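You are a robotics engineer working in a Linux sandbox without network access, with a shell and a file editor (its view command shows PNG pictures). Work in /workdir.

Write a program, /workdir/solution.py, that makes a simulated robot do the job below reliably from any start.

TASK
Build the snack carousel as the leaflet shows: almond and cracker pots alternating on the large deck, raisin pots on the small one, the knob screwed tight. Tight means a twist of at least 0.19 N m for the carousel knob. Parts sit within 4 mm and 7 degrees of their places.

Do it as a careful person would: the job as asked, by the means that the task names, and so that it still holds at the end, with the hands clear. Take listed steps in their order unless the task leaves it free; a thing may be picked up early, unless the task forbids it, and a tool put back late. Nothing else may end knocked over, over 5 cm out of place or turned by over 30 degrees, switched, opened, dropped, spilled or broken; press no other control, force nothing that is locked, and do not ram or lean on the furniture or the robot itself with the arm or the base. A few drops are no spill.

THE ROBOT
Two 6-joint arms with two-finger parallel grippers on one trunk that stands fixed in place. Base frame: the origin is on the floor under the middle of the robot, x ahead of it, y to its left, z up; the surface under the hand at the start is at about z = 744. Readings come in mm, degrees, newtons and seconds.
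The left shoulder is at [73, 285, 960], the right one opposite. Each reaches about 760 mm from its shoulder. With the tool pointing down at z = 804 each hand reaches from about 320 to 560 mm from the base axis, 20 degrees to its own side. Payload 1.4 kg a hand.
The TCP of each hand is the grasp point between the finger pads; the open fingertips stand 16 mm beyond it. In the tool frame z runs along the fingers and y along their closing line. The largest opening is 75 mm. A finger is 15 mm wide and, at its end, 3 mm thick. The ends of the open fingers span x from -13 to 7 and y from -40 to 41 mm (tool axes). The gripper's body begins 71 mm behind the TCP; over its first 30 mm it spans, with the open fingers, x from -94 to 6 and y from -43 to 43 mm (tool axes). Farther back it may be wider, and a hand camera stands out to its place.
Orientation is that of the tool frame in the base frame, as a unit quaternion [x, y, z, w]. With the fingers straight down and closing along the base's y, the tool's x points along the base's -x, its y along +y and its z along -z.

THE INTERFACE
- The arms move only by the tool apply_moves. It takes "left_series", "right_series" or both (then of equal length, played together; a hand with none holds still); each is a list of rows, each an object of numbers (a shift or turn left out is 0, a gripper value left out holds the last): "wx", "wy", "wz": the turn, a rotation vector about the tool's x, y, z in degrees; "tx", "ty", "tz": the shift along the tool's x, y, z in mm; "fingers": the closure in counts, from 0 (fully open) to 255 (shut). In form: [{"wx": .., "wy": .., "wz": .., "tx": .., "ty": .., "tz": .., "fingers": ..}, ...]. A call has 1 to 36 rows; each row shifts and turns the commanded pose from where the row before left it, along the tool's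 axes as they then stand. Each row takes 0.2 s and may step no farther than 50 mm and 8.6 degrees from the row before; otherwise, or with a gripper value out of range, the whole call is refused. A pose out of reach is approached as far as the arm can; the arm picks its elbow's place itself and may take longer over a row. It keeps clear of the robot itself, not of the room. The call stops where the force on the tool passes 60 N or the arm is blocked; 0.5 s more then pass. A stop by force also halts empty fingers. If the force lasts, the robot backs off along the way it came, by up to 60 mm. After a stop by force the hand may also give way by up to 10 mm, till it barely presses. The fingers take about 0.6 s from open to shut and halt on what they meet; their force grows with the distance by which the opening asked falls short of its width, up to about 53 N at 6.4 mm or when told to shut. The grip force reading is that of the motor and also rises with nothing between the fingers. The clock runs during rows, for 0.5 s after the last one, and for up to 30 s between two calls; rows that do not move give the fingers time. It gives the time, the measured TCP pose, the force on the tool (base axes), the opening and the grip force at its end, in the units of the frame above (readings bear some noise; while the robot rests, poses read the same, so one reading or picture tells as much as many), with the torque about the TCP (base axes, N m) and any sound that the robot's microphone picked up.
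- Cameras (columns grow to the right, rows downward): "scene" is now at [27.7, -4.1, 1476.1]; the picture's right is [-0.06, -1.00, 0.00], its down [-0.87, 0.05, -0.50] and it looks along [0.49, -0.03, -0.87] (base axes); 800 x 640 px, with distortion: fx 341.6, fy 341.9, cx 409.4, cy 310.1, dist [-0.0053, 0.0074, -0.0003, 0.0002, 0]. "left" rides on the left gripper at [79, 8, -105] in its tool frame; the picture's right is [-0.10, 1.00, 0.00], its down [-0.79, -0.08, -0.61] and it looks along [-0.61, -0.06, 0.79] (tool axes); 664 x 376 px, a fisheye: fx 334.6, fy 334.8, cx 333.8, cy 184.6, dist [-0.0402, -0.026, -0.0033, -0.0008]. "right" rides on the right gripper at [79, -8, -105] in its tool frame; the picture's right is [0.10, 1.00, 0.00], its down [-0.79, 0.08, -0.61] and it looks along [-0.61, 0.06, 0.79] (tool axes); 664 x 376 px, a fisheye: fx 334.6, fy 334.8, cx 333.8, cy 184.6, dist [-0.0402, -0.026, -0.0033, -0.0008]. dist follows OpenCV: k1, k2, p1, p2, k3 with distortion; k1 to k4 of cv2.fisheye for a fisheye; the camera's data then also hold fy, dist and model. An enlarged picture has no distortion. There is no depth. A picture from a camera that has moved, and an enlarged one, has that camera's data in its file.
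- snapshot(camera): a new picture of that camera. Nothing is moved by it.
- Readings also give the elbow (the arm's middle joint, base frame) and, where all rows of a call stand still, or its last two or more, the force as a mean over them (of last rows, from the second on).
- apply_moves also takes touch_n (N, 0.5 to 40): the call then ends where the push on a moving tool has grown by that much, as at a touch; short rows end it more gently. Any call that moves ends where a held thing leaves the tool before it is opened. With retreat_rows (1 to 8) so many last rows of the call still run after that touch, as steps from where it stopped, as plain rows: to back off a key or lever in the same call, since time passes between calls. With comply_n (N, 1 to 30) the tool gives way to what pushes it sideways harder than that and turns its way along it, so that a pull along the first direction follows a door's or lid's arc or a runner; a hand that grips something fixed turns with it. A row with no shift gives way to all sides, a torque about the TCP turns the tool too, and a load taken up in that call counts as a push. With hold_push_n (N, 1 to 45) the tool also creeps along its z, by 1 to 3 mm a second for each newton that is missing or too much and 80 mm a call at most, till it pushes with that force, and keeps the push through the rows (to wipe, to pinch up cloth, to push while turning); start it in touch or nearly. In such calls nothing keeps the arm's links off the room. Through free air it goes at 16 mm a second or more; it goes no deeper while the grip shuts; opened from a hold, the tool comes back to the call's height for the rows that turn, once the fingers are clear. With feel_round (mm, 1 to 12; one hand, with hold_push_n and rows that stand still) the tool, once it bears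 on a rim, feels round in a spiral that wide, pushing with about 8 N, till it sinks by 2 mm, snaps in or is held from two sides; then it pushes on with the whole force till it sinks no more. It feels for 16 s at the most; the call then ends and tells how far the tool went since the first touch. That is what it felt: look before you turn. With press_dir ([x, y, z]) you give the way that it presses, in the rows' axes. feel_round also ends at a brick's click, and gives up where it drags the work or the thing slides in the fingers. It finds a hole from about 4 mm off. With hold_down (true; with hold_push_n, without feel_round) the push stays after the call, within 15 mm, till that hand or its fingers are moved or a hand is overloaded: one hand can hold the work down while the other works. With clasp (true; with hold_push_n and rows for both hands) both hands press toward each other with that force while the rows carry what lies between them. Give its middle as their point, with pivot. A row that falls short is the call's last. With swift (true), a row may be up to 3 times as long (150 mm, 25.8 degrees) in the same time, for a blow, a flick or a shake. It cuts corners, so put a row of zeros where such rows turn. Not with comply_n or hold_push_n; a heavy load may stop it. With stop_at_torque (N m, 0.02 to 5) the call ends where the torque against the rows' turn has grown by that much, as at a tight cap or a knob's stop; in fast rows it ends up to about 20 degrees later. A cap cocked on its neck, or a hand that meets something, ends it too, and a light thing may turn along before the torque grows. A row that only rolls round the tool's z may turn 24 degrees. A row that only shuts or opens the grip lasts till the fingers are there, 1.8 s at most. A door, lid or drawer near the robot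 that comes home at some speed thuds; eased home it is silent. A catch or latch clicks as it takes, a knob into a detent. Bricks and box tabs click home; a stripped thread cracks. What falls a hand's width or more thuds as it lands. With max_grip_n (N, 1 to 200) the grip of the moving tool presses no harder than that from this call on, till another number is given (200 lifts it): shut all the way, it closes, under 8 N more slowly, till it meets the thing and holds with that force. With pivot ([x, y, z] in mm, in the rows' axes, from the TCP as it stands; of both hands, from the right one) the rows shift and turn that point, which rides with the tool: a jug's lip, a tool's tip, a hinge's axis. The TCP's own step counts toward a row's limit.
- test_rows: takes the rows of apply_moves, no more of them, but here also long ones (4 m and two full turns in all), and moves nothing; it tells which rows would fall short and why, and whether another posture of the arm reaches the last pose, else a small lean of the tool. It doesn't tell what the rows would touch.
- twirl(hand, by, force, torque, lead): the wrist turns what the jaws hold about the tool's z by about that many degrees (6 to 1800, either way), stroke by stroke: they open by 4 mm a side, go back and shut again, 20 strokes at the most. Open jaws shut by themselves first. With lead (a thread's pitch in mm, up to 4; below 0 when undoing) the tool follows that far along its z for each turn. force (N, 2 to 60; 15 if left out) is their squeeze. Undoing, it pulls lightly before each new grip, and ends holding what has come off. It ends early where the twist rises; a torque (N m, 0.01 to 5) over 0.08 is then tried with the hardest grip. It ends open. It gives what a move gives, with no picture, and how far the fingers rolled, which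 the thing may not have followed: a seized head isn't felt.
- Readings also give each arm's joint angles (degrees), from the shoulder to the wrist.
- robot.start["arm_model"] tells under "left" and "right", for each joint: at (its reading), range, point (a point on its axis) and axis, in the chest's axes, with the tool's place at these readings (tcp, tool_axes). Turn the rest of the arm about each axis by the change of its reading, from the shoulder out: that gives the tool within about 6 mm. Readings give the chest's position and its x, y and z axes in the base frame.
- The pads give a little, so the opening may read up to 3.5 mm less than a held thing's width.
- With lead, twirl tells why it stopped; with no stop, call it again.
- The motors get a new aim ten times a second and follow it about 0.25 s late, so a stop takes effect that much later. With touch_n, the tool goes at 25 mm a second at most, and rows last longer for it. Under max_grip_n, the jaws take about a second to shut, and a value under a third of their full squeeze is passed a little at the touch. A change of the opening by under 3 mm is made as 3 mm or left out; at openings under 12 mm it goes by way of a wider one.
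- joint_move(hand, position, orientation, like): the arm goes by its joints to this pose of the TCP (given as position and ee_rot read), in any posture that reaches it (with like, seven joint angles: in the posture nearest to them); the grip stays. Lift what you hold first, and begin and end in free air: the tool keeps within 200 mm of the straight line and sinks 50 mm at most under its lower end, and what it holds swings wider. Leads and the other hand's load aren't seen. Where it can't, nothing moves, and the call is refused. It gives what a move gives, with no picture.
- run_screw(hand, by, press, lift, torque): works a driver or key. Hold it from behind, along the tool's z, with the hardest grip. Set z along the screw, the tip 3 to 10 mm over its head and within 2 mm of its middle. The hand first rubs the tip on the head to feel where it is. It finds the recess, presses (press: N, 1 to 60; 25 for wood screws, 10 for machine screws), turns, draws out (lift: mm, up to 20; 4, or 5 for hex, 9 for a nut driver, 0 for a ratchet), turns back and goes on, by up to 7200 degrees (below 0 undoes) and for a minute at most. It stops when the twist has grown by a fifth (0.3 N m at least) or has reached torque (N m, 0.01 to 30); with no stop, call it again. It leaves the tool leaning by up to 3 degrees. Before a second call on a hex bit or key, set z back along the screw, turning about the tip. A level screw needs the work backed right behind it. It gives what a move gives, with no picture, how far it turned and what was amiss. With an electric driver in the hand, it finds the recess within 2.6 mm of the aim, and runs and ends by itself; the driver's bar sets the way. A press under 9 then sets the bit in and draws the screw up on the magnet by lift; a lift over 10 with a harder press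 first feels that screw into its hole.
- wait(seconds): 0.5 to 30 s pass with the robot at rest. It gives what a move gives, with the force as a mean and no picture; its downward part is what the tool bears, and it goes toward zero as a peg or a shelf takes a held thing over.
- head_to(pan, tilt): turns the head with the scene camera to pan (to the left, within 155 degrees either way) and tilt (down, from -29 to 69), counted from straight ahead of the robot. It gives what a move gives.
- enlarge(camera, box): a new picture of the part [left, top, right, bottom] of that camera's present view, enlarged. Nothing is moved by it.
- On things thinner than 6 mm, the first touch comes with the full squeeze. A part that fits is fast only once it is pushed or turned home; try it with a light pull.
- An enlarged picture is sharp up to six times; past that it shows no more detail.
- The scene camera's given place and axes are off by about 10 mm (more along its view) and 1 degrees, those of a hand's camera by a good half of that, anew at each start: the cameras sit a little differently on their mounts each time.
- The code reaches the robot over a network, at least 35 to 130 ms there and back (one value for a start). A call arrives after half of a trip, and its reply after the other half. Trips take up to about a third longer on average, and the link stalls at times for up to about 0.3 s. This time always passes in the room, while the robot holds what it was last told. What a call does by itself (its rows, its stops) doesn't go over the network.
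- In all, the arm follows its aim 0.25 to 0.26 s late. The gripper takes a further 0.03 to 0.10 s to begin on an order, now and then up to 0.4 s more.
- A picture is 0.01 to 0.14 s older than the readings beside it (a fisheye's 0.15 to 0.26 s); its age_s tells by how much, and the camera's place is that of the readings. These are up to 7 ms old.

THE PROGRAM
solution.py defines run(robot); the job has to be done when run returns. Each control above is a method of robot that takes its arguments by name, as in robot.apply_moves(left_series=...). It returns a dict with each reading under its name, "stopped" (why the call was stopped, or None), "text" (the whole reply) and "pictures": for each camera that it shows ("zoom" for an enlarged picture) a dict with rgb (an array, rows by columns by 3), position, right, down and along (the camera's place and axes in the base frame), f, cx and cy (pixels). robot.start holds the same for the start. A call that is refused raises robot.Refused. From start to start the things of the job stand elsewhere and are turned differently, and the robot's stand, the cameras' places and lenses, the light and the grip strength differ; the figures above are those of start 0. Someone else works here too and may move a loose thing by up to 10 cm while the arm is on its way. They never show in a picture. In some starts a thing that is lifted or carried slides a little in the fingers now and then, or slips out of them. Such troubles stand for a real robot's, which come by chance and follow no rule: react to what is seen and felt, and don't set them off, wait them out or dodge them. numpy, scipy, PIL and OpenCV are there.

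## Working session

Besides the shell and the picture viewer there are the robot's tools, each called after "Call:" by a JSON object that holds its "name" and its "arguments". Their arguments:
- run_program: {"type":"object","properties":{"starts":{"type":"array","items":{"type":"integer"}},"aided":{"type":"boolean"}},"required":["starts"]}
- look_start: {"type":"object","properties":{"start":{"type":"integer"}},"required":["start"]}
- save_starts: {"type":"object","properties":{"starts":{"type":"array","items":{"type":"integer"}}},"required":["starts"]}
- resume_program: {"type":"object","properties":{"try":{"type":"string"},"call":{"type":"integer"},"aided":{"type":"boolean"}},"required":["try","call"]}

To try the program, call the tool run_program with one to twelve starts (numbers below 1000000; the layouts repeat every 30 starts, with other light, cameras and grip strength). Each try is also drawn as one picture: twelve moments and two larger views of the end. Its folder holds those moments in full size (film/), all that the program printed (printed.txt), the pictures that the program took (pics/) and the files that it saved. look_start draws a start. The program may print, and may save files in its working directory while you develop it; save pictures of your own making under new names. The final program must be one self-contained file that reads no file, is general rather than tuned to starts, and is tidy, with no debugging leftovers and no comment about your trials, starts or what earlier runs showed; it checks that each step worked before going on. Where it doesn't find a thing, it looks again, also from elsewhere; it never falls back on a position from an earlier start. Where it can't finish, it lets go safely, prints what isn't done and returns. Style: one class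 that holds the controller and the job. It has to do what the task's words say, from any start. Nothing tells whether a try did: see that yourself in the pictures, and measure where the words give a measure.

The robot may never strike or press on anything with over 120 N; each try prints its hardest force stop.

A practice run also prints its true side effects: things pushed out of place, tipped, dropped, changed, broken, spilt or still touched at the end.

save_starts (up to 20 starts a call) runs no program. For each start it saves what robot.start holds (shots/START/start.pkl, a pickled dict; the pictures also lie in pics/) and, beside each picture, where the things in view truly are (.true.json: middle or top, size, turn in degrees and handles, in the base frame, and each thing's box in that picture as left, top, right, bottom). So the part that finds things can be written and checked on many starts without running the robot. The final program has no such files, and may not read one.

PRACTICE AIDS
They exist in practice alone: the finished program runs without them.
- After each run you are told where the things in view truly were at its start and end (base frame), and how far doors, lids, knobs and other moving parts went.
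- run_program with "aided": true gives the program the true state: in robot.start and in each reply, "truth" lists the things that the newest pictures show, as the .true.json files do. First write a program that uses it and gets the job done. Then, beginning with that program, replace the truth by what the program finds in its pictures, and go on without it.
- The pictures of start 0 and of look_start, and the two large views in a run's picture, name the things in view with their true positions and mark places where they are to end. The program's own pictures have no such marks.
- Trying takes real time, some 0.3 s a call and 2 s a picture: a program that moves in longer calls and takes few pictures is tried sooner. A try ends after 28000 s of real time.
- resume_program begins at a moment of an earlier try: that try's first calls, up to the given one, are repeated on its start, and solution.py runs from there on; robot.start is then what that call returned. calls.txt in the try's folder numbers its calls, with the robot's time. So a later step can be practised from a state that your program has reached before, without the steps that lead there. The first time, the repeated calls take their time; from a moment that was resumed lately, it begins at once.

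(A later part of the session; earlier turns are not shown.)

```bash
cd /workdir && cat src/b_shapes.py src/g_room.py
```

```text
# ------------------------------------------------------------------- parts
# Every part is a set of drums (x, y, bottom, top, radius below, radius above, bore), in mm at scale 1.

POTS = ("almond pot", "cracker pot", "raisin pot")
DECKS = ("large deck", "small deck")
WASHERS = ("bearing", "long spacer", "short spacer", "collar")


def ring_of(count, distance, drum):
    angles = 2 * np.pi * np.arange(count) / count
    return [(distance * np.cos(a), distance * np.sin(a), *drum) for a in angles]


LARGE_POT = [(0, 0, 48, 60, 24, 24, 0), (0, 0, 0, 48, 23.2, 23.2, 0)]
DRUMS = {kind: np.array(drums, float) for kind, drums in {
    "almond pot": LARGE_POT,
    "cracker pot": LARGE_POT,
    "raisin pot": [(0, 0, 34.2, 46, 20, 20, 0), (0, 0, 0, 34.2, 19, 19, 0)],
    "bearing": [(0, 0, 8.4, 12, 23.9, 23.9, 5.3), (0, 0, 0, 3.6, 23.9, 23.9, 5.3), (0, 0, 3.9, 8.1, 22.5, 22.5, 5.3)],
    "long spacer": [(0, 0, 0, 40, 12, 12, 5.3)],
    "short spacer": [(0, 0, 0, 18, 12, 12, 5.3)],
    "collar": [(0, 0, 0, 9.4, 14.3, 14.3, 5.35)],
    "knob": [(0, 0, 19.5, 34, 19, 19, 0), (0, 0, 34, 40, 19, 13, 0), (0, 0, 14, 19.5, 12.5, 19, 0),
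             (0, 0, 0, 14, 11, 11, 4.3)],
    "large deck": [(0, 0, 0, 7.4, 101, 101, 5.35), (0, 0, 7.9, 38, 15, 15, 5.35),
                   *ring_of(6, 70, (7.8, 13.8, 28.55, 28.55, 25.45))],
    "small deck": [(0, 0, 0, 7.4, 78, 78, 5.35), (0, 0, 7.9, 34, 15, 15, 5.35),
                   *ring_of(3, 50, (7.8, 13.8, 24.55, 24.55, 21.45))],
    "foot": [(0, 0, 0, 20, 75, 75, 0), (0, 0, 20, 172, 5, 5, 0), (0, 0, 172, 186, 3.8, 3.8, 0)],
}.items()}
MASSES = {"large deck": 0.27, "small deck": 0.16, "almond pot": 0.07, "cracker pot": 0.07, "raisin pot": 0.04,
          "bearing": 0.08, "knob": 0.04}
TOP, BOTTOM, BORE_TOP, BORE_BOTTOM, FLANK = range(5)


class Part:
    """A part at a pose; its origin is the middle of its underside, its z the axis."""

    def __init__(self, kind, pose, scale):
        self.kind, self.pose, self.scale = kind, pose, scale

    @classmethod
    def around(cls, kind, middle, axis, scale):
        part = cls(kind, frame(aligning(UP, axis), middle), scale)
        return part.at(shifted(part.pose, -part.axis * part.height / 2))

    def at(self, pose):
        return Part(self.kind, pose, self.scale)

    def adjust(self, change):
        self.pose = nudge(self.middle, change) @ self.pose

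    @property
    def mass(self):
        return MASSES.get(self.kind, 0.01) * self.scale ** 3

    @property
    def drums(self):
        return DRUMS[self.kind] * self.scale

    @property
    def height(self):
        return self.drums[:, 3].max()

    @property
    def radius(self):
        return self.drums[0, 4]

    @property
    def girth(self):
        """Its width where it is gripped."""
        return 2 * self.drums[int(self.kind in DECKS), 4]

    @property
    def axis(self):
        return self.pose[:3, 2]

    @property
    def middle(self):
        return self.on_axis(self.height / 2)

    @property
    def core(self):
        """The middle of its first drum."""
        return self.on_axis(self.drums[0, 2:4].mean())

    @property
    def top(self):
        return self.on_axis(self.height)

    @property
    def tilt(self):
        return angle_between(self.axis, UP)

    @property
    def lowest(self):
        """Height of the lowest point."""
        drums, upright = self.drums, self.axis[2]
        return self.pose[2, 3] + (drums[:, 2:4] * upright - drums[:, 4:6] * np.sqrt(max(0, 1 - upright ** 2))).min()

    @property
    def flipped(self):
        return self.at(self.pose @ turn_about(self.height / 2 * UP, spin([1, 0, 0], 180)))

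    def on_axis(self, height):
        return self.pose[:3, 3] + height * self.axis

    def rims(self):
        """For each of the main drums, points round its rims and its flank."""
        for x, y, z0, z1, radius, _, _ in self.drums[:2 if self.kind in DECKS else 4]:
            angles = np.linspace(0, 2 * np.pi, int(6 + radius / 2.5), endpoint=False)
            heights = np.linspace(z0, z1, 2 + int((z1 - z0) / 25))
            yield carry(self.pose, [(x + radius * np.cos(a), y + radius * np.sin(a), z) for z in heights for a in angles])

    def distance(self, points):
        """Signed distance of points from the part's surface."""
        local = carry(inverse(self.pose), points)[..., None, :]
        drums = self.drums
        radial = norm(local[..., :2] - drums[:, :2]) - drums[:, 4:6].mean(1)
        axial = np.maximum(drums[:, 2] - local[..., 2], local[..., 2] - drums[:, 3])
        outside = np.hypot(np.maximum(radial, 0), np.maximum(axial, 0))
        return (outside + np.minimum(np.maximum(radial, axial), 0)).min(-1)

    def hides(self, points, eye, margin=-0.08):
        """Which points (in the part's own frame, as is the eye) lie behind it."""
        x, y, z0, z1, r0, r1, bore = self.drums.T
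        way = eye - points
        rise = np.where(np.abs(way[:, 2:]) < 1e-6, 1e-6, way[:, 2:])
        ends = np.stack([(z0 - margin - points[:, 2:]) / rise, (z1 + margin - points[:, 2:]) / rise])
        first, last = np.maximum(ends.min(0), 0), np.minimum(ends.max(0), 1)
        px, py, dx, dy = points[:, :1] - x, points[:, 1:2] - y, way[:, :1], way[:, 1:2]
        nearest = np.clip(-(px * dx + py * dy) / (dx * dx + dy * dy + 1e-9), first, last)
        t = np.stack([first, last, nearest])
        radial = np.hypot(px + t * dx, py + t * dy)
        wall = r0 + (r1 - r0) * (points[:, 2:] + t * rise - z0) / (z1 - z0) + margin
        return ((first < last) & (radial < wall).any(0) & (radial[:2].max(0) > bore - margin)).any(1)

    def outline(self, eye, spacing):
        """Visible edge points and their tangents in the part's own frame, each with (drum, edge, is a crease)."""
        eye = carry(inverse(self.pose), eye)
        points, tangents, tags = [], [], []
        for index, (x, y, z0, z1, r0, r1, bore) in enumerate(self.drums):
            bearing = np.arctan2(eye[1] - y, eye[0] - x)
            grazing = (r0 + (r1 - r0) * (eye[2] - z0) / (z1 - z0)) / max(np.hypot(eye[0] - x, eye[1] - y), 1e-6)
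            for edge, z, r in ((TOP, z1, r1), (BOTTOM, z0, r0), (BORE_TOP, z1, bore), (BORE_BOTTOM, z0, bore)):
                face_seen = eye[2] > z if edge in (TOP, BORE_TOP) else eye[2] < z
                if r == 0 or (edge >= BORE_TOP and not face_seen and bore < z1 - z0):
                    continue
                count = int(np.clip(2 * np.pi * r / spacing, 14, 120))
                a = 2 * np.pi * np.arange(count) / count
                out = np.stack([np.cos(a), np.sin(a), 0 * a], 1)
                wall_seen = np.cos(a - bearing) > grazing
                points.append([x, y, z] + r * out)
                tangents.append(out[:, [1, 0, 2]] * [-1, 1, 0])
                tags.append(np.stack([0 * a + index, 0 * a + edge, (wall_seen != (edge >= BORE_TOP)) == face_seen], 1))
            if abs(grazing) < 0.97:
                count = max(2, int((z1 - z0) * np.hypot(*unit(eye)[:2]) / spacing))
                for a in bearing + np.arccos(grazing) * np.array([-1, 1]):
                    out = np.array([np.cos(a), np.sin(a), 0])
                    along = (r1 - r0) * out + (z1 - z0) * UP
                    points.append([x, y, z0] + r0 * out + ((np.arange(count) + 0.5) / count)[:, None] * along)
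                    tangents.append(np.tile(unit(along), (count, 1)))
                    tags.append(np.tile([index, FLANK, 0], (count, 1)))
        points, tangents, tags = np.vstack(points), np.vstack(tangents), np.vstack(tags).astype(int)
        seen = ~self.hides(points, eye)
        return points[seen], tangents[seen], tags[seen]


# -------------------------------------------------------------------- hand
# In the tool frame, with y counted outward from a finger's inner face.

FINGER_OUTLINE = np.array([(-47.6, 2.1, -32.2), (-17.1, 0, 1.35), (-4.2, -0.07, 15.38), (5.93, 0, 15.5),
                           (6.57, 2.6, 15.92), (6.45, 7.06, -8.6), (6.8, 7.6, -12.32), (6.8, 21.76, -46.22)])
# Rows of balls that fill a finger: z, radius, first x, last x, count.
FINGER_ROWS = [(14.5, 1.5, -3.5, 4.5, 3), (9, 2, -8, 4, 3), (2, 2.6, -14, 3.5, 4), (-7, 3.6, -21, 2.5, 4),
               (-18, 5.3, -31, 0.7, 4), (-31, 8, -41, -2, 4), (-46, 11, -56, -5, 4), (-67, 12.5, -78, -6, 5)]
FINGER_BALLS = np.array([(x, r, z, r) for z, r, first, last, count in FINGER_ROWS
                         for x in np.linspace(first, last, count)])
BODY_BALLS = np.array([*((x, y, -82, 11) for x in (-83, -63, -44, -24, -5) for y in (-32, -16, 0, 16, 32)),
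                       (-44, 0, -118, 36), (-78, 0, -105, 18), *((x, 0, -120, 7) for x in range(0, 71, 12)),
                       (88, 0, -119, 17)], float)
# Balls along the links: where they lie, counted in links from the shoulder to the wrist's motor, and their radii.
LINK_SHARES = np.maximum(1 - np.abs(np.r_[0.5, 0.75, 1:2:7j, 2.5, 3, 3.6, 4][:, None] - np.arange(5)), 0)
LINK_RADII = np.array([40, 45, 60, 55, 50, 45, 42, 42, 47, 44, 42, 38, 41])


def hand_balls(arm, opening):
    """Balls (x, y, z, radius) that fill the hand and its camera."""
    finger = FINGER_BALLS + [0, opening / 2, 0, 0]
    body = BODY_BALLS.copy()
    body[:, 1] += arm.mount[1, 3] * np.clip(body[:, 0] / arm.mount[0, 3], 0, 1)
    return np.vstack([finger, finger * [1, -1, 1, 1], body])


def arm_balls(arm, joints, balls):
    """Middles and radii of balls that fill the arm, led by the given ones that ride on the tool."""
    poses, places = arm.chain(joints)
    return np.concatenate([carry(poses, balls[:, :3]), LINK_SHARES @ places], 1), np.r_[balls[:, 3], LINK_RADII]


def finger_edges(opening):
    """Points along both fingers' outlines, as the hand's camera sees them, and their tangents."""
    points, tangents = [], []
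    for a, b in zip(FINGER_OUTLINE, FINGER_OUTLINE[1:]):
        count = max(2, int(norm(b - a) / 3))
        points += [a + (b - a) * (i + 0.5) / count + [0, opening / 2, 0] for i in range(count)]
        tangents += [unit(b - a)] * count
    points, tangents = np.array(points), np.array(tangents)
    return np.vstack([points, points * [1, -1, 1]]), np.vstack([tangents, tangents * [-1, 1, -1]])


class Furniture:
    """The table's frame (at the foot, x toward the back), with the wall, the leaflet and the parts' board as boxes."""

    LEAFLET, LEAFLET_LEAN = (424, 300), 33
    BOARD_SIZE, PEGS = (210, 390), [(-70, 76, BOARD), (-70, -2, BOARD)]

    def __init__(self, view, foot):
        self.view, self.origin = view, foot.pose[:3, 3]
        rgb = cv2.GaussianBlur((view.rgb / view.white).astype(np.float32), (0, 0), 1.5)
        rgb[view.blocked > 0] = np.nan
        paper, warmth = rgb.min(2), (rgb[..., 0] - rgb[..., 2]) / (rgb.sum(2) + 0.1)
        turn, back = self.line(paper, 0, np.arange(85, 220), np.arange(-170, 170, 4))
        (width, height), ys, margin = self.LEAFLET, np.arange(-120, 120), -back - np.arange(2, 12)
        right, left = (self.rises(paper, turn + 90, ys + end * width / 2, margin) for end in (-1, 1))
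        leaflet = self.frame(turn) @ frame(spin([0, 1, 0], self.LEAFLET_LEAN), [back, ys[np.argmax(right - left)], 0])
        turn, self.wall = self.line(warmth, 90, np.arange(-700, -560), np.arange(-190, 280, 4))
        turn, fronts = turn - 90, np.arange(-175, -225, -1)
        steps = norm(self.rises(rgb, turn, fronts, np.arange(-400, 400, 4)))
        self.front = fronts[np.argmax(steps > 0.5 * steps.max())] + 3
        self.pose = self.frame(turn)
        self.table = self.pose @ frame(pos=[self.front + 890, 0, -400]), np.array([900, 900, 400])
        self.board = self.find_board(turn, np.array([*self.BOARD_SIZE, 2 * BOARD]) * foot.scale / 2)
        self.pegs = [(self.board[0] @ frame(pos=np.multiply(peg, foot.scale)), np.array([4, 4, 8])) for peg in self.PEGS]
        self.boxes = [(leaflet @ frame(pos=[40, 0, height / 2]), np.array([40, width / 2, height / 2])),
                      (self.pose @ frame(pos=[0, self.wall - 200, 0]), np.array([900, 200, 900])),
                      (self.pose @ frame(pos=[520, 0, 0]), np.array([200, 900, 900]))]

    def frame(self, turn):
        return frame(spin(UP, turn), self.origin)

    def sheet(self, image, turn, xs, ys, height=0):
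        """The picture's values on a grid that is turned about the foot."""
        points = np.stack(np.broadcast_arrays(xs[:, None], ys, height), -1)
        return sample(image, self.view.project(carry(self.frame(turn), points)))

    def rises(self, image, turn, xs, ys):
        return np.nansum(self.sheet(image, turn, xs + 3, ys) - self.sheet(image, turn, xs - 3, ys), 1)

    def line(self, image, turn, xs, ys):
        """Turn and place of the line across which the picture's values rise most."""
        turns = turn + np.arange(-16, 16, 0.5)
        rises = np.array([self.rises(image, turn, xs, ys) for turn in turns])
        return turns[rises.max(1).argmax()], xs[rises.max(0).argmax()]

    def find_board(self, table_turn, half):
        xs, ys = np.arange(-260, 260, 2), np.arange(-640, -20, 2)
        border = np.zeros(half[:2].round().astype(int) + 1)
        border[[0, -1]], border[:, [0, -1]] = 1, -1
        grain, best = cv2.GaussianBlur(self.view.grain, (0, 0), 2), []
        for turn in table_turn + np.arange(-12, 12, 0.5):
            normal = self.view.project(self.origin + spin(UP, turn)[:, 0]) - self.view.project(self.origin)
            crosswise = self.sheet(grain, turn, xs, ys, half[2]) @ doubled(unit(normal))
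            match = cv2.filter2D(crosswise, -1, border, borderType=cv2.BORDER_CONSTANT)
            best.append((match.max(), turn, xs[match.max(1).argmax()], ys[match.max(0).argmax()]))
        _, turn, x, y = max(best)
        return self.frame(turn) @ frame(pos=[x, y, 0]), half

    def chance(self, points):
        """How readily a part is believed to be at these points: not off the table, less so by the leaflet."""
        over = carry(inverse(self.pose), points)[..., 0] > self.front - 60
        gaps = np.array([box_distance(box, points) for box in self.boxes])
        return (over & (gaps.min(0) > -3)) * np.clip(gaps[0] / 60, 0.5, 1)

    def level(self, point):
        return TABLE + self.board[1][2] * (box_distance(self.board, point * [1, 1, 0] + TABLE * UP) < 0)


SURE = 0.87
LEAD_IN = 4.3  # How far the knob goes onto the stud before its thread begins.
ORDER = ["bearing", "large deck", *["pot"] * 6, "long spacer", "small deck", *["pot"] * 3, "short spacer", "collar", "knob"]
COUNTS = {"large deck": 1, "small deck": 1, "raisin pot": 3, "cracker pot": 3, "almond pot": 3,
          "bearing": 1, "long spacer": 1, "short spacer": 1, "knob": 1, "collar": 1}


class Scene:
    """What is known of the table: the parts, the furniture, and the filter that ties them to arms and cameras."""

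    def __init__(self, view):
        self.head = view.carrier = Head(view.pose)
        finder = Finder([view], [], lambda points: np.abs(points[..., 1]) < 300)
        self.stack, self.pots = list(finder.find(models_of("foot", np.arange(0.86, 1.18, 0.02), [TABLE]), 1, 0.55, 0.45)), []
        if not self.stack:
            raise Trouble("the foot is not in sight")
        self.foot, self.last_seen = self.stack[0], {}
        self.estimate, self.furniture = Estimate(self.foot.scale), Furniture(view, self.foot)
        finder.chance = self.furniture.chance
        self.loose = [deck for kind in DECKS for deck in finder.find(models_of(kind, [self.scale], self.levels[1:]), 1, 0.65, 0.5)]
        self.restart([], [view])
        for kind in POTS[::-1]:
            for pot in finder.find(models_of(kind, [self.scale], self.levels, True), 3, 0.88, 0.88):
                sight = pot.top - view.eye
                pot.pose = shifted(pot.pose, sight * (self.furniture.level(pot.middle) - pot.lowest) / sight[2])
                self.loose.append(pot)
                self.estimate.enter(pot, [40, 40, 3, 4, 4, 0])
        self.observe(view)

    @property
    def scale(self):
        return self.estimate.scale

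    @property
    def levels(self):
        return TABLE + np.array([0, BOARD * self.scale])

    @property
    def carousel(self):
        return [*self.stack, *self.pots]

    @property
    def parts(self):
        return [*self.stack, *self.pots, *self.loose]

    def enter(self, part, shift):
        """Takes a loose part into the filter; one that stands flat on table or board is held to that."""
        spread, plumb = np.array([shift, shift, 3, 4, 4, 4], float), np.copysign(UP, part.axis)
        if angle_between(part.axis, plumb) < 5:
            part.pose = turn_about(part.on_axis(part.drums[0, 3]), aligning(part.axis, plumb)) @ part.pose
            spread[3:] = 0, 0, 5 * (part.kind in DECKS)
            on_its_board = part.kind in DECKS and part.kind not in self.last_seen
            miss = min(self.levels[int(on_its_board):] - part.lowest, key=abs)
            if abs(miss) < 3.5 or on_its_board:
                part.pose, spread[2] = shifted(part.pose, miss * UP), 0.1
        self.estimate.enter(part, spread)

    def drop(self, *parts):
        for part in dict.fromkeys(parts):
            next(group for group in (self.loose, self.pots, self.stack) if part in group).remove(part)
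            self.estimate.forget(part)
            self.last_seen[part.kind] = part.middle

    def restart(self, arms, views):
        """Goes through the views afresh, beginning from what is now believed."""
        self.estimate.enter(self.estimate, [4])
        self.estimate.enter(self.head, Head.SPREAD)
        for arm in arms:
            self.estimate.enter(arm, Arm.SPREAD)
        for part in self.parts:
            self.enter(part, 40)
        return [self.observe(view, reaches=(5, 3, 2, 2)) for view in views]

    def observe(self, view, carried=(), **options):
        if view.carrier is not self.head:
            self.estimate.loosen(view.carrier, Arm.WANDER)
        return self.estimate.observe(view, self.parts, [*self.parts, *carried], **options)

    def missing(self):
        return {kind: lack for kind, count in COUNTS.items() if (lack := count - sum(part.kind == kind for part in self.parts))}

    def lost(self, views, parts, bar=0.25, share_in_view=0.7):
        """Those of these parts that the views should show but do not."""
        found = {part: [Edges.of(view, part, 3, self.parts) for view in views] for part in parts}
        return [part for part in parts if support(found[part]) < bar
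                and any(edges.share_in_view > share_in_view and edges.trust.sum() > 15 for edges in found[part])]

    def follow_carousel(self, view):
        """Finds the carousel and each deck's turn anew in a view from overhead, if they are not as they were."""
        groups = [(self.carousel, shift, shift / 3) for shift in (10, 50, 50)]
        groups += [(self.riders(deck), 0, turn) for turn in (10, 25) for deck in self.stack[::-1] if deck.kind in DECKS]
        for parts, shift, turn in groups:
            if support([Edges.of(view, part, 3, self.parts) for part in parts if shift or part.kind in POTS]) < 0.4:
                self.estimate.loosen_together(parts, shift, turn)
                self.estimate.observe(view, parts, self.parts, (5, 3, 2, 2), search=True)

    def perches(self):
        """The radius and the heights of each floor of the carousel that a stray part may lie on."""
        decks = [part for part in self.stack if part.kind in DECKS]
        return [(deck.radius, deck.pose[2, 3] + deck.drums[2, 2:4]) for deck in decks] or [
            (self.foot.radius, TABLE + self.foot.drums[:1, 3])]

    def search_post(self, finder):
        """Looks whether the part that belongs on the post next, and was lost by it, has ended up at its seat."""
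        kind = self.next_kind
        if kind in self.missing() and kind in self.last_seen and norm((self.last_seen[kind] - self.foot.top)[:2]) < 170:
            seat = self.next_seat(kind)
            moves = frame(spin(UP, AROUND[:16])) if kind in DECKS else frame(pos=-UP * np.arange(9 if kind == "knob" else 1)[:, None])
            fits = [fit_part(seat.at(seat.pose @ move), finder.views, [1, 1, 1, 1, 1, 5], (3, 2), self.parts) for move in moves]
            ratings = [finder.rate(part, finder.views)[0] for part in fits]
            print('  on post', kind, max(ratings))  #D
            if max(ratings) > 0.72:
                self.stack.append(part := fits[np.argmax(ratings)])
                self.estimate.enter(part, [0.5, 0.5, 0.5, 0.5, 0.5, 2 * (kind in DECKS)])
                finder.known.append(part)

    def search(self, views):
        """Looks for the missing parts in these views, of which the first is from overhead. Gives the doubtful finds."""
        for view in views:
            view.pose = view.carrier.camera(view)[0]
            match_white(view, views[0])
        finder, ratings, foot = Finder(views, self.parts, None), {}, self.foot
        self.search_post(finder)
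        for least, kind in itertools.product((SURE, 0.72, 0.6), COUNTS):
            floors = [(self.furniture.chance, self.furniture.level, [], self.levels)]
            if kind in self.last_seen and norm((self.last_seen[kind] - foot.top)[:2]) < 170:
                floors += [(lambda points, reach=radius + 25: norm((points - foot.top)[..., :2]) < reach, None, self.stack, levels)
                           for radius, levels in self.perches()]
            for finder.chance, finder.level, finder.bases, levels in floors:
                if kind in self.missing():
                    found = finder.find(models_of(kind, [self.scale], levels), self.missing()[kind], SURE, least)
                    self.loose += found
                    ratings |= found
        for part in ratings:
            self.enter(part, 2)
        return [part for part, rating in ratings.items() if rating < SURE]

    def stops(self, kind):
        """Poses, upright and otherwise, in which a part can be set down at a few free and handy spots."""
        model, furniture = Part(kind, np.eye(4), self.scale), self.furniture
        reach = max(model.radius, model.height / 2)
        points = level_grid(TABLE + 15, 10).reshape(-1, 3)
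        x, y, _ = carry(inverse(furniture.pose), points).T
        flat = np.abs(box_distance((furniture.board[0], furniture.board[1] + 500 * UP), points)) > reach + 8
        gaps = np.min([*(part.distance(points) for part in self.loose), *(box_distance(box, points) - 30 for box in furniture.boxes),
                       *(2 * box_distance(peg, points) - reach for peg in furniture.pegs),
                       2 * (norm(points - self.foot.pose[:3, 3]) - self.sweep) - reach], 0) - reach
        side = y > 200 if kind in DECKS else y < 60
        merit = np.where(flat & side & (gaps > 15) & (x > furniture.front + reach + 18), np.minimum(gaps, 50), -np.inf)
        stops = []
        for handy in ([440, 300],) if kind in DECKS else ([440, -270], [340, -200], [350, 0]):
            best = np.argmax(merit - norm(points[:, :2] - handy) / 4)
            if np.isfinite(merit[best]):
                upended = [spin([0, 1, 0], 180)] * (kind not in WASHERS) + list(spin(UP, AROUND[::6]) @ spin([0, 1, 0], 90))
                for rot in np.eye(3), *(upended if model.height > model.radius and not stops else ()):
                    stop = Part.around(kind, points[best], rot[:, 2], self.scale)
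                    stops.append(stop.at(shifted(stop.pose, (furniture.level(points[best]) - stop.lowest) * UP)))
                merit[norm(points - points[best]) < 50] = -np.inf
        return stops

    @property
    def sweep(self):
        """How far from the post the table has to be clear for the large deck."""
        return DRUMS["large deck"][0, 4] * self.scale + 14

    def in_the_sweep(self):
        return [part for part in self.loose if part.kind not in DECKS
                and norm((np.vstack(list(part.rims())) - self.foot.top)[:, :2]).min() < self.sweep]

    @property
    def next_kind(self):
        """What the leaflet has next; None once all parts are on."""
        return [*ORDER, None][len(self.carousel) - 1]

    def next_seat(self, kind):
        """Where the next part on the post belongs; for the knob, where its thread begins."""
        foot, below = self.foot, self.stack[-1]
        top = foot.top - LEAD_IN * UP if kind == "knob" else foot.on_axis(foot.drums[0, 3]) if below is foot else below.top
        return Part(kind, frame(pos=[*foot.pose[:2, 3], top[2]]), self.scale)

    @property
    def knob_gap(self):
        """How far the knob on the stud is above the post's shoulder."""
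        return self.stack[-1].pose[2, 3] - self.foot.on_axis(self.foot.drums[1, 3])[2]

    def riders(self, deck):
        """A deck and the pots on it."""
        return [deck, *(pot for pot in self.pots if (pot.kind == "raisin pot") == (deck.kind == "small deck"))]

    def free_rings(self, deck):
        return [ring for ring in range(len(deck.drums) - 2)
                if all(norm(pot.middle - self.ring_seat(deck, ring).middle) > 25 for pot in self.pots)]

    def ring_seat(self, deck, ring):
        """Where the pot in one of a deck's rings belongs."""
        x, y, z = deck.drums[2 + ring, :3]
        return Part(POTS[2 if deck.kind == "small deck" else ring % 2], frame(pos=carry(deck.pose, [x, y, z])), self.scale)
```

```bash
cd /workdir && sed -n 20,56p src/e_plan.py && sed -n 1,360p src/w_job.py
```

```text
class Room:
    """What an arm has to keep clear of: parts, furniture and the balls that fill the other arm."""

    BODY = (frame(pos=[60, 0, 875]), np.array([100, 420, 20])), (frame(pos=[-20, 0, 1200]), np.array([50, 55, 350]))

    def __init__(self, parts, furniture, boxes=(), balls=None):
        self.parts, self.balls, self.boxes = parts, balls, [*self.BODY, *furniture.boxes, *boxes]
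        self.floors, self.pegs = [furniture.table, furniture.board], furniture.pegs

    def clearance(self, arm, joints, balls):
        """For each set of joint angles, the gap between the nearest thing and the arm with these balls on its tool."""
        return np.concatenate([self.gaps(*arm_balls(arm, some, balls)) for some in np.array_split(joints, 1 + len(joints) // 200)])

    def gaps(self, middles, radii):
        """For each set of balls, the gap to the nearest thing. Fingertips may come close to table and board."""
        points, sizes = middles.reshape(-1, 3), np.tile(radii, len(middles))
        gaps, low = np.full(len(points), FAR), points[:, 2] - sizes < TABLE + FAR
        ground = np.min([box_distance(floor, points[low]) for floor in self.floors], 0) - sizes[low]
        gaps[low] = np.min([ground + 4 * np.clip(ground * 5, -1, 1) * (sizes[low] < 3),
                            *(box_distance(peg, points[low]) - sizes[low] for peg in self.pegs)], 0)
        for box in self.boxes:
            gaps = np.minimum(gaps, box_distance(box, points) - sizes)
        if self.balls:
            gaps = np.minimum(gaps, (cdist(points, self.balls[0]) - self.balls[1] - 45).min(1) - sizes)
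        lengths = np.sum(points ** 2, 1)
        for part in self.parts:
            reach = np.hypot(part.radius, part.height / 2) + sizes + FAR
            near = np.flatnonzero(lengths - 2 * points @ part.middle + part.middle @ part.middle < reach ** 2)
            gaps[near] = np.minimum(gaps[near], part.distance(points[near]) - sizes[near])
        return (gaps - np.clip(sizes / 4 - 1, 0, 3)).reshape(middles.shape[:2]).min(1)


def box_distance(box, points):
    outside = np.abs(carry(inverse(box[0]), points)) - box[1]
    return norm(np.maximum(outside, 0)) + np.minimum(outside.max(-1), 0)

# --------------------------------------------------------------------- job

PARKED = np.array([-15, -38, 92, 80, 90, 0.0])
BIAS_LIMITS = np.array([0.5, 0.8, 0.8, 3, 1.5, 1.5])
# Where to try a hole, outward and to the side, in steps. A part that lands on a rim slides outward by itself.
PECKS = np.array([(-0.4, 0), (-0.4, 0), (-1.5, 0), (-0.6, 1), (-0.6, -1), (1, 0), (-2, 1), (-2, -1)])
GRIP_FORCES = {"large deck": 45, "small deck": 40, "bearing": 30, "knob": 40}
PITCH = 1.5
TIGHT = 0.19  # N m
TWIST_DOUBT = 0.14  # By how many N m the joints' friction may overstate a twist.
HOLD_DOWN = 8, 8, 12, 16, 20  # Newtons on the knob, to keep the foot from turning along: more for each new try.


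def wrapped(degrees, period=360):
    return (degrees + period / 2) % period - period / 2


@contextlib.contextmanager
def attempting(step):
    try:
        yield
    except Trouble as trouble:
        print(f"Trouble ({step}): {trouble}")


def bearing_of(vector):
    return np.degrees(np.arctan2(vector[..., 1], vector[..., 0]))


class CarouselBuilder:
    """Holds the robot's controller and builds the carousel with it."""

    def __init__(self, robot):
        self.robot = robot
        self.left, self.right = self.arms = [Arm(side, robot.start) for side in ("left", "right")]
        self.scene = None
        self.random = np.random.default_rng(0)

    # ---- moving

    def call(self, control, **arguments):
        try:
            reply = getattr(self.robot, control)(**arguments)
        except self.robot.Refused as refusal:
            raise Trouble(refusal) from refusal
        for arm in self.arms:
            if arm.side + "_position" in reply:
                arm.read(reply)
        return reply

    def play(self, arm, commands, opening=None, **options):
        """Runs a row for each commanded pose, or several where it lies too far from the last."""
        poses = [pose for a, b in zip([arm.command, *commands], commands) for pose in line_of_poses(a, b, 49, 8.5)]
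        for first in range(0, len(poses), 36):
            some = poses[first:first + 36]
            steps = difference(np.linalg.solve([arm.command, *some[:-1]], some), np.eye(4)).round(4).tolist()
            rows = [dict(zip(("tx", "ty", "tz", "wx", "wy", "wz"), step)) for step in steps]
            if opening is not None:
                rows[0]["fingers"] = round(255 * (1 - min(opening, 75) / 75))
            reply = self.call("apply_moves", **{arm.side + "_series": rows}, **options)
            arm.command, arm.drift = some[-1], arm.drift + 1
            if stopped := reply["stopped"] or next((reply[key] for key in reply if "out of reach" in key), None):
                self.anchor(arm, arm.reading)
                raise Trouble(stopped)

    def anchor(self, arm, command):
        """Names the commanded pose outright: after a stop or very many rows it is only roughly known."""
        arm.command, arm.drift, arm.load = command, np.inf, max(arm.load, 0)
        with contextlib.suppress(Trouble):
            self.call("joint_move", hand=arm.side, position=command[:3, 3].tolist(), like=np.insert(arm.angles, 2, 0).tolist(),
                      orientation=Rotation.from_matrix(command[:3, :3]).as_quat().tolist())
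            arm.drift = 0

    def steer(self, arm, tools, touching=False, press=0, **options):
        """Takes the tool through these poses. In free air, half of what it misses by is made up in the next move."""
        commands, expected = arm.commands(tools, press)
        self.play(arm, commands, **options)
        if not touching:
            arm.bias = np.clip(arm.bias + 0.5 * (expected - arm.angles), -BIAS_LIMITS, BIAS_LIMITS)
        self.robot.misses.append((touching, len(tools), *difference(arm.tool, tools[-1]), *(arm.angles - expected), len(self.robot.log) - 1, arm.load))  #D

    def glide(self, arm, tool, step=10, **options):
        start = arm.tool
        self.steer(arm, paced(np.array([start, *line_of_poses(start, tool, step, 5)]), step, 5), **options)

    def settle(self, arm, tool, tolerance, rounds=4):
        for _ in range(rounds):
            if norm((arm.tool - tool)[:3, 3] * [1, 1, 0.6]) < tolerance:
                break
            self.steer(arm, [tool])

    def set_fingers(self, arm, opening, rows=3, **options):
        self.play(arm, [arm.command] * rows, opening, **options)

    def room(self, arm=None):
        """What this arm has to avoid. While parts are missing, anything may stand anywhere on the table."""
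        scene, holder = self.scene, self.holder
        unknown = [(frame(pos=[500, 0, TABLE]), np.array([900, 900, 70]))] if scene.missing() and not holder else []
        if arm is None:
            return Room(scene.parts, scene.furniture, unknown)
        other = self.other(arm)
        (middles,), radii = arm_balls(other, other.joints[None], hand_balls(other, other.width))
        return Room(scene.parts + ([other.carried] if other.held else []), scene.furniture, unknown, (middles, radii))

    def other(self, arm):
        return self.left if arm is self.right else self.right

    @property
    def holder(self):
        return next((arm for arm in self.arms if arm.held), None)

    def balls(self, arm, opening=None):
        balls = hand_balls(arm, arm.width if opening is None else opening)
        return np.vstack([balls, load_balls(arm.held)]) if arm.held else balls

    def travel(self, arm, joints, opening=None, margin=0):
        path = route(arm, self.room(arm), self.balls(arm, opening) + [0, 0, 0, margin], joints)
        if path is None:
            raise Trouble("there is no clear way for the arm")
        if arm.drift > 40:
            self.anchor(arm, arm.command)
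        self.steer(arm, paced(arm.chain(path)[0], 20 if arm.held else 40, 7.3), opening=opening)

    def staging(self, arm, tool, direction, least, opening=None):
        """The nearest pose along this direction at which the hand is well clear of everything."""
        tools = shifted(tool, np.arange(least, least + 100, 10)[:, None] * direction)
        joints, leeway = arm.solve(tools)
        clearance = self.room().clearance(arm, joints, self.balls(arm, opening))
        return tools[np.argmax(np.minimum(clearance, 14) - 100 * np.cumsum(leeway < -1))]

    def come_to(self, arm, tool, direction, least, opening=None):
        self.travel(arm, arm.solve(self.staging(arm, tool, direction, least, opening)[None])[0][0], opening)

    def park(self, but=None):
        for arm in self.arms:
            if arm is not but and norm(arm.joints - PARKED) > 12:
                self.travel(arm, PARKED)

    def clear_view(self):
        self.glide(self.left, frame(spin([0, 1, 0], 180), [230, 330, 990]), 30)
        for arm in self.right, self.left:
            self.steer(arm, paced(arm.chain(np.linspace(arm.joints, PARKED, 40))[0], 40, 7.3))

    # ---- looking

    def overhead_view(self):
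        wide = View(self.robot.start["pictures"]["scene"])
        size = (wide.focal[0] * np.array([0.68, 0.544])).astype(int)
        corners = [np.clip(wide.middle + wide.focal * [x, y] - size / 2, 0, wide.size - size).astype(int)
                   for x, y in ((-0.62, 0.05), (0, 0.04), (0.62, 0.05))]
        return overhead([self.call("enlarge", camera="scene", box=np.r_[corner, corner + size].tolist())["pictures"]["zoom"]
                         for corner in corners])

    def hand_view(self, arm, zoom_at=None):
        self.call("wait", seconds=0.5)
        if zoom_at is None:
            picture = self.call("snapshot", camera=arm.side)["pictures"][arm.side]
        else:
            wide = View(self.robot.start["pictures"][arm.side])
            corner = np.clip(wide.project(zoom_at, arm.tool @ arm.lens) - 150, [60, 0], wide.size - [360, 300]).astype(int)
            picture = self.call("enlarge", camera=arm.side, box=np.r_[corner, corner + 300].tolist())["pictures"]["zoom"]
        view = View(picture, arm)
        view.pose = arm.camera(view)[0]
        view.block_fingers()
        view.n = len(self.robot.log) - 1  #D
        return view

    def tour(self, arm, points, count, leans=(-25, 40), margin=0):
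        """Views of these points from the hand's camera in different postures."""
        self.park(but=arm)
        pattern, views = View(self.robot.start["pictures"][arm.side], arm), []
        pattern.opening = 75
        pattern.block_fingers()
        for joints in outlooks(arm, self.room(arm), pattern, points, count, leans, self.random):
            with contextlib.suppress(Trouble):
                self.travel(arm, joints, 75, margin)
                views.append(self.hand_view(arm))
        return views

    def side_of_table(self, arm):
        """Points all over the part of the table that this arm works on."""
        ys = slice(-580, 61, 40) if arm is self.right else slice(0, 581, 40)
        return carry(self.scene.furniture.pose, np.mgrid[-180:181:40, ys, 25:26].reshape(3, -1).T)

    def survey(self, pan, tilt):
        """Finds the parts, their size and each arm's errors, from pictures taken in many postures."""
        self.call("head_to", pan=pan, tilt=tilt)
        self.clear_view()
        views = [self.overhead_view()]
        scene = self.scene = Scene(views[0])
        post = np.array([scene.foot.on_axis(height) for height in range(0, 200, 20)])
        for arm, count in (self.left, 4), (self.right, 8):
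            own = self.tour(arm, self.side_of_table(arm), count, margin=20) + self.tour(arm, post, 3, (35, 55), 20)
            arm.mount = fit_mount(own, arm.mount)[0]
            scene.estimate.enter(arm, Arm.SPREAD)
            for view in own:
                view.block_fingers()
            for _ in range(2):
                views += [view for view in sorted(own, key=lambda view: abs(view.angles[5]))
                          if view not in views and scene.observe(view, reaches=(5, 3, 2, 2), search=True)]
            print('calib', len(own), len(views), scene.scale)  #D
        views[0].pose = scene.head.pose
        scene.furniture = Furniture(views[0], scene.foot)
        scene.drop(*(part for part in scene.loose if part.kind in POTS))
        scene.last_seen.clear()
        scene.drop(*scene.search(views))
        scene.restart(self.arms, views)
        print('supports', *['%s %.2f' % (p.kind[:6], support([Edges.of(view, p, 3, scene.parts) for view in views])) for p in scene.loose])  #D
        scene.drop(*scene.lost(views, scene.loose, 0.3))
        self.hunt(views)

    def hunt(self, views):
        """Searches for the missing parts: round where they were last seen, then everywhere, then at doubtful finds."""
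        scene = self.scene
        for reach, count in (120, 4), (999, 7), (60, 3):
            for arm in self.arms:
                kinds = [kind for kind in scene.missing() if (kind in DECKS) == (arm is self.left)]
                places = np.reshape([scene.last_seen[kind] for kind in kinds if kind in scene.last_seen], (-1, 3))
                points = level_grid(TABLE + 25, 30).reshape(-1, 3)
                points = points[cdist(points[:, :2], places[:, :2]).min(1, initial=999) < reach]
                if kinds:
                    points = points if reach < 999 and len(points) else self.side_of_table(arm)
                    views += [view for view in self.tour(arm, points, count + len(places)) if scene.observe(view, search=True)]
            doubtful = scene.search(views) if scene.missing() else []
            if not scene.missing() and (reach < 999 or not doubtful):
                return
            if count > 3:
                scene.drop(*doubtful)

    def head_view(self):
        """Takes a view from overhead and corrects the scene by it."""
        scene, view = self.scene, self.overhead_view()
        view.carrier, view.pose = scene.head, scene.head.pose
        scene.follow_carousel(view)
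        scene.observe(view)
        return view

    def look_again(self):
        """Checks where everything is, and searches for what is not there."""
        view = self.head_view()
        self.scene.drop(*self.scene.lost([view], self.scene.loose))
        self.hunt([view])

    def look(self, arm, *parts):
        """Takes a view from an empty hand, and forgets the loose parts that it shows to be gone; these it checks closely."""
        scene, view = self.scene, self.hand_view(arm)
        others = scene.loose if scene.observe(view, search=True) else []
        for part in scene.lost([view], others) + scene.lost([view], parts, 0.42, 0.3): print('   lost', part.kind, part.middle)  #D
        scene.drop(*scene.lost([view], others), *scene.lost([view], parts, 0.42, 0.3))
        return view

    def confirm(self, arm, part, seat):
        """Checks, if need be from several sides, that a part that was let go sits at its seat."""
        scene, views = self.scene, [self.look(arm)]
        for bar in 0.6, 0.45:
            found = [Edges.of(view, part, 3, scene.parts) for view in views]
            off = norm(part.pose[:3, 3] - seat().pose[:3, 3])
            print('   sits %.2f off %.1f tilt %.1f' % (support(found), off, part.tilt))  #D
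            if support(found) > bar and off < 4 and part.tilt < 6:
                return
            if len(views) == 1:
                scene.estimate.loosen(part, [1, 1, 1, 2, 2, 4])
                points = np.vstack(list(part.rims()))
                views += [view for view in self.tour(arm, points, 3, (0, 45)) if scene.observe(view, search=True)]
        scene.drop(part)
        raise Trouble(f"the {part.kind} does not sit at its place")

    def watch(self, arm):
        """Views of what this arm holds, from the other hand's camera."""
        watcher, part, views = self.other(arm), arm.carried, []
        room = self.room(watcher)
        middles, radii = room.balls
        for joints in vantages(watcher, room, part, arm.tool[:3, 1]):
            with contextlib.suppress(Trouble):
                self.travel(watcher, joints, 75, 10)
            if norm(watcher.joints - joints) < 15:
                views.append(view := self.hand_view(watcher, part.middle - 25 * UP))
                nearer = norm(middles - view.eye) < norm(part.middle - view.eye)
                view.block_balls(middles[nearer], radii[nearer] + 2)
        self.park(but=arm)
        return views

    def check_hold(self, arm):
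        """Measures, with both hands' cameras, where the held part is against the others. Tells whether those were seen."""
        scene, estimate = self.scene, self.scene.estimate
        own = self.hand_view(arm, arm.carried.middle if arm.held.kind in (*WASHERS, "knob") else None)
        views = [*self.watch(arm), own]
        others_seen = any([scene.observe(view, [arm.carried], search=True) for view in views])
        for view in views:
            view.pose, view.slopes = view.carrier.camera(view)
        part = find_slide(arm.carried, arm.tool, views, scene.parts)
        modes = np.diag([1.5, 0.4, 1.5, 0.8, 3, 0.8]) @ np.kron(np.eye(2), arm.tool[:3, :3].T)
        estimate.enter_held(part, own, np.vstack([modes, np.r_[0, 0, 0, 4 * part.axis]]))
        seen = [estimate.observe(view, [part], scene.parts, (5, 3, 2, 2), search=True) for view in views]
        self.robot.held(self, views, part, arm, seen)  #D
        estimate.forget(part)
        if any(seen):
            arm.held = part.at(inverse(arm.tool) @ part.pose)
        return others_seen

    # ---- handling

    def take(self, arm, part, grip):
        scene, opening = self.scene, opening_for(part, 6)
        self.park(but=arm)
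        self.come_to(arm, part.pose @ grip, way_out(part.pose @ grip), 40, opening)
        scene.estimate.loosen(part, [2, 2, 0, 0, 0, 0])
        missing = scene.missing()
        self.look(arm, part)
        if scene.missing() != missing:
            raise Trouble("something is not where it was")
        tool = part.pose @ grip
        self.glide(arm, shifted(tool, 22 * way_out(tool)))
        self.glide(arm, tool, 6)
        self.settle(arm, tool, 1.2, 2)
        self.set_fingers(arm, 0, 7, max_grip_n=GRIP_FORCES.get(part.kind, 22))
        print('  closed %.1f/%.1f' % (arm.width, part.girth), difference(arm.tool, tool)[:3])  #D
        scene.drop(part)
        if not arm.spans(part):
            raise Trouble(f"the fingers missed the {part.kind}")
        held = part.at(inverse(arm.tool) @ part.pose)
        pinch = held.on_axis(grip[2, 3])
        arm.held = held.at(shifted(turn_about(pinch, aligning(held.axis, held.axis * [1, 0, 1])) @ held.pose, pinch * [0, -1, 0]))
        self.glide(arm, self.staging(arm, arm.tool, UP, 22))

    def hover(self, arm, base, goal, entry):
        """Brings the held part over its goal and measures both anew. Gives the tool's pose for the goal, and
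        how far short of that it has to let go."""
        goal_on_base = inverse(base.pose) @ goal.pose
        for _ in range(3):
            held = arm.held
            costs, short = setting_costs(arm, self.room(), goal, inverse(held.pose)[None], entry)
            if np.isinf(costs.min()):
                raise Trouble(f"the {goal.kind} cannot be set there as it is held")
            relative = goal_on_base @ frame(spin(UP, AROUND[costs.argmin()]))
            tool = base.pose @ relative @ inverse(held.pose)
            self.come_to(arm, tool, UP, entry + 20)
            self.glide(arm, shifted(tool, (entry + 18) * UP))
            if not self.check_hold(arm) and base is not goal:
                raise Trouble("the carousel is not where it was")
            if angle_between(held.axis, arm.held.axis) < 8:
                break
        return base.pose @ relative @ inverse(arm.held.pose), short.flat[costs.argmin()]

    def let_go(self, arm, direction):
        arm.held = None
        self.steer(arm, [arm.tool] * 4, touching=True)
        self.set_fingers(arm, arm.width + 11)
        self.glide(arm, self.staging(arm, arm.tool, direction, 30))

    def set_down(self, arm, stop):
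        tool, _ = self.hover(arm, stop, stop, 0)
        self.glide(arm, shifted(tool, -UP), 4, touching=True)
        self.scene.loose.append(stop)
        self.scene.enter(stop, 3)
        self.let_go(arm, way_out(tool))
        self.look(arm, stop)
        if stop not in self.scene.loose:
            raise Trouble(f"the {stop.kind} did not stay where it was set down")
```

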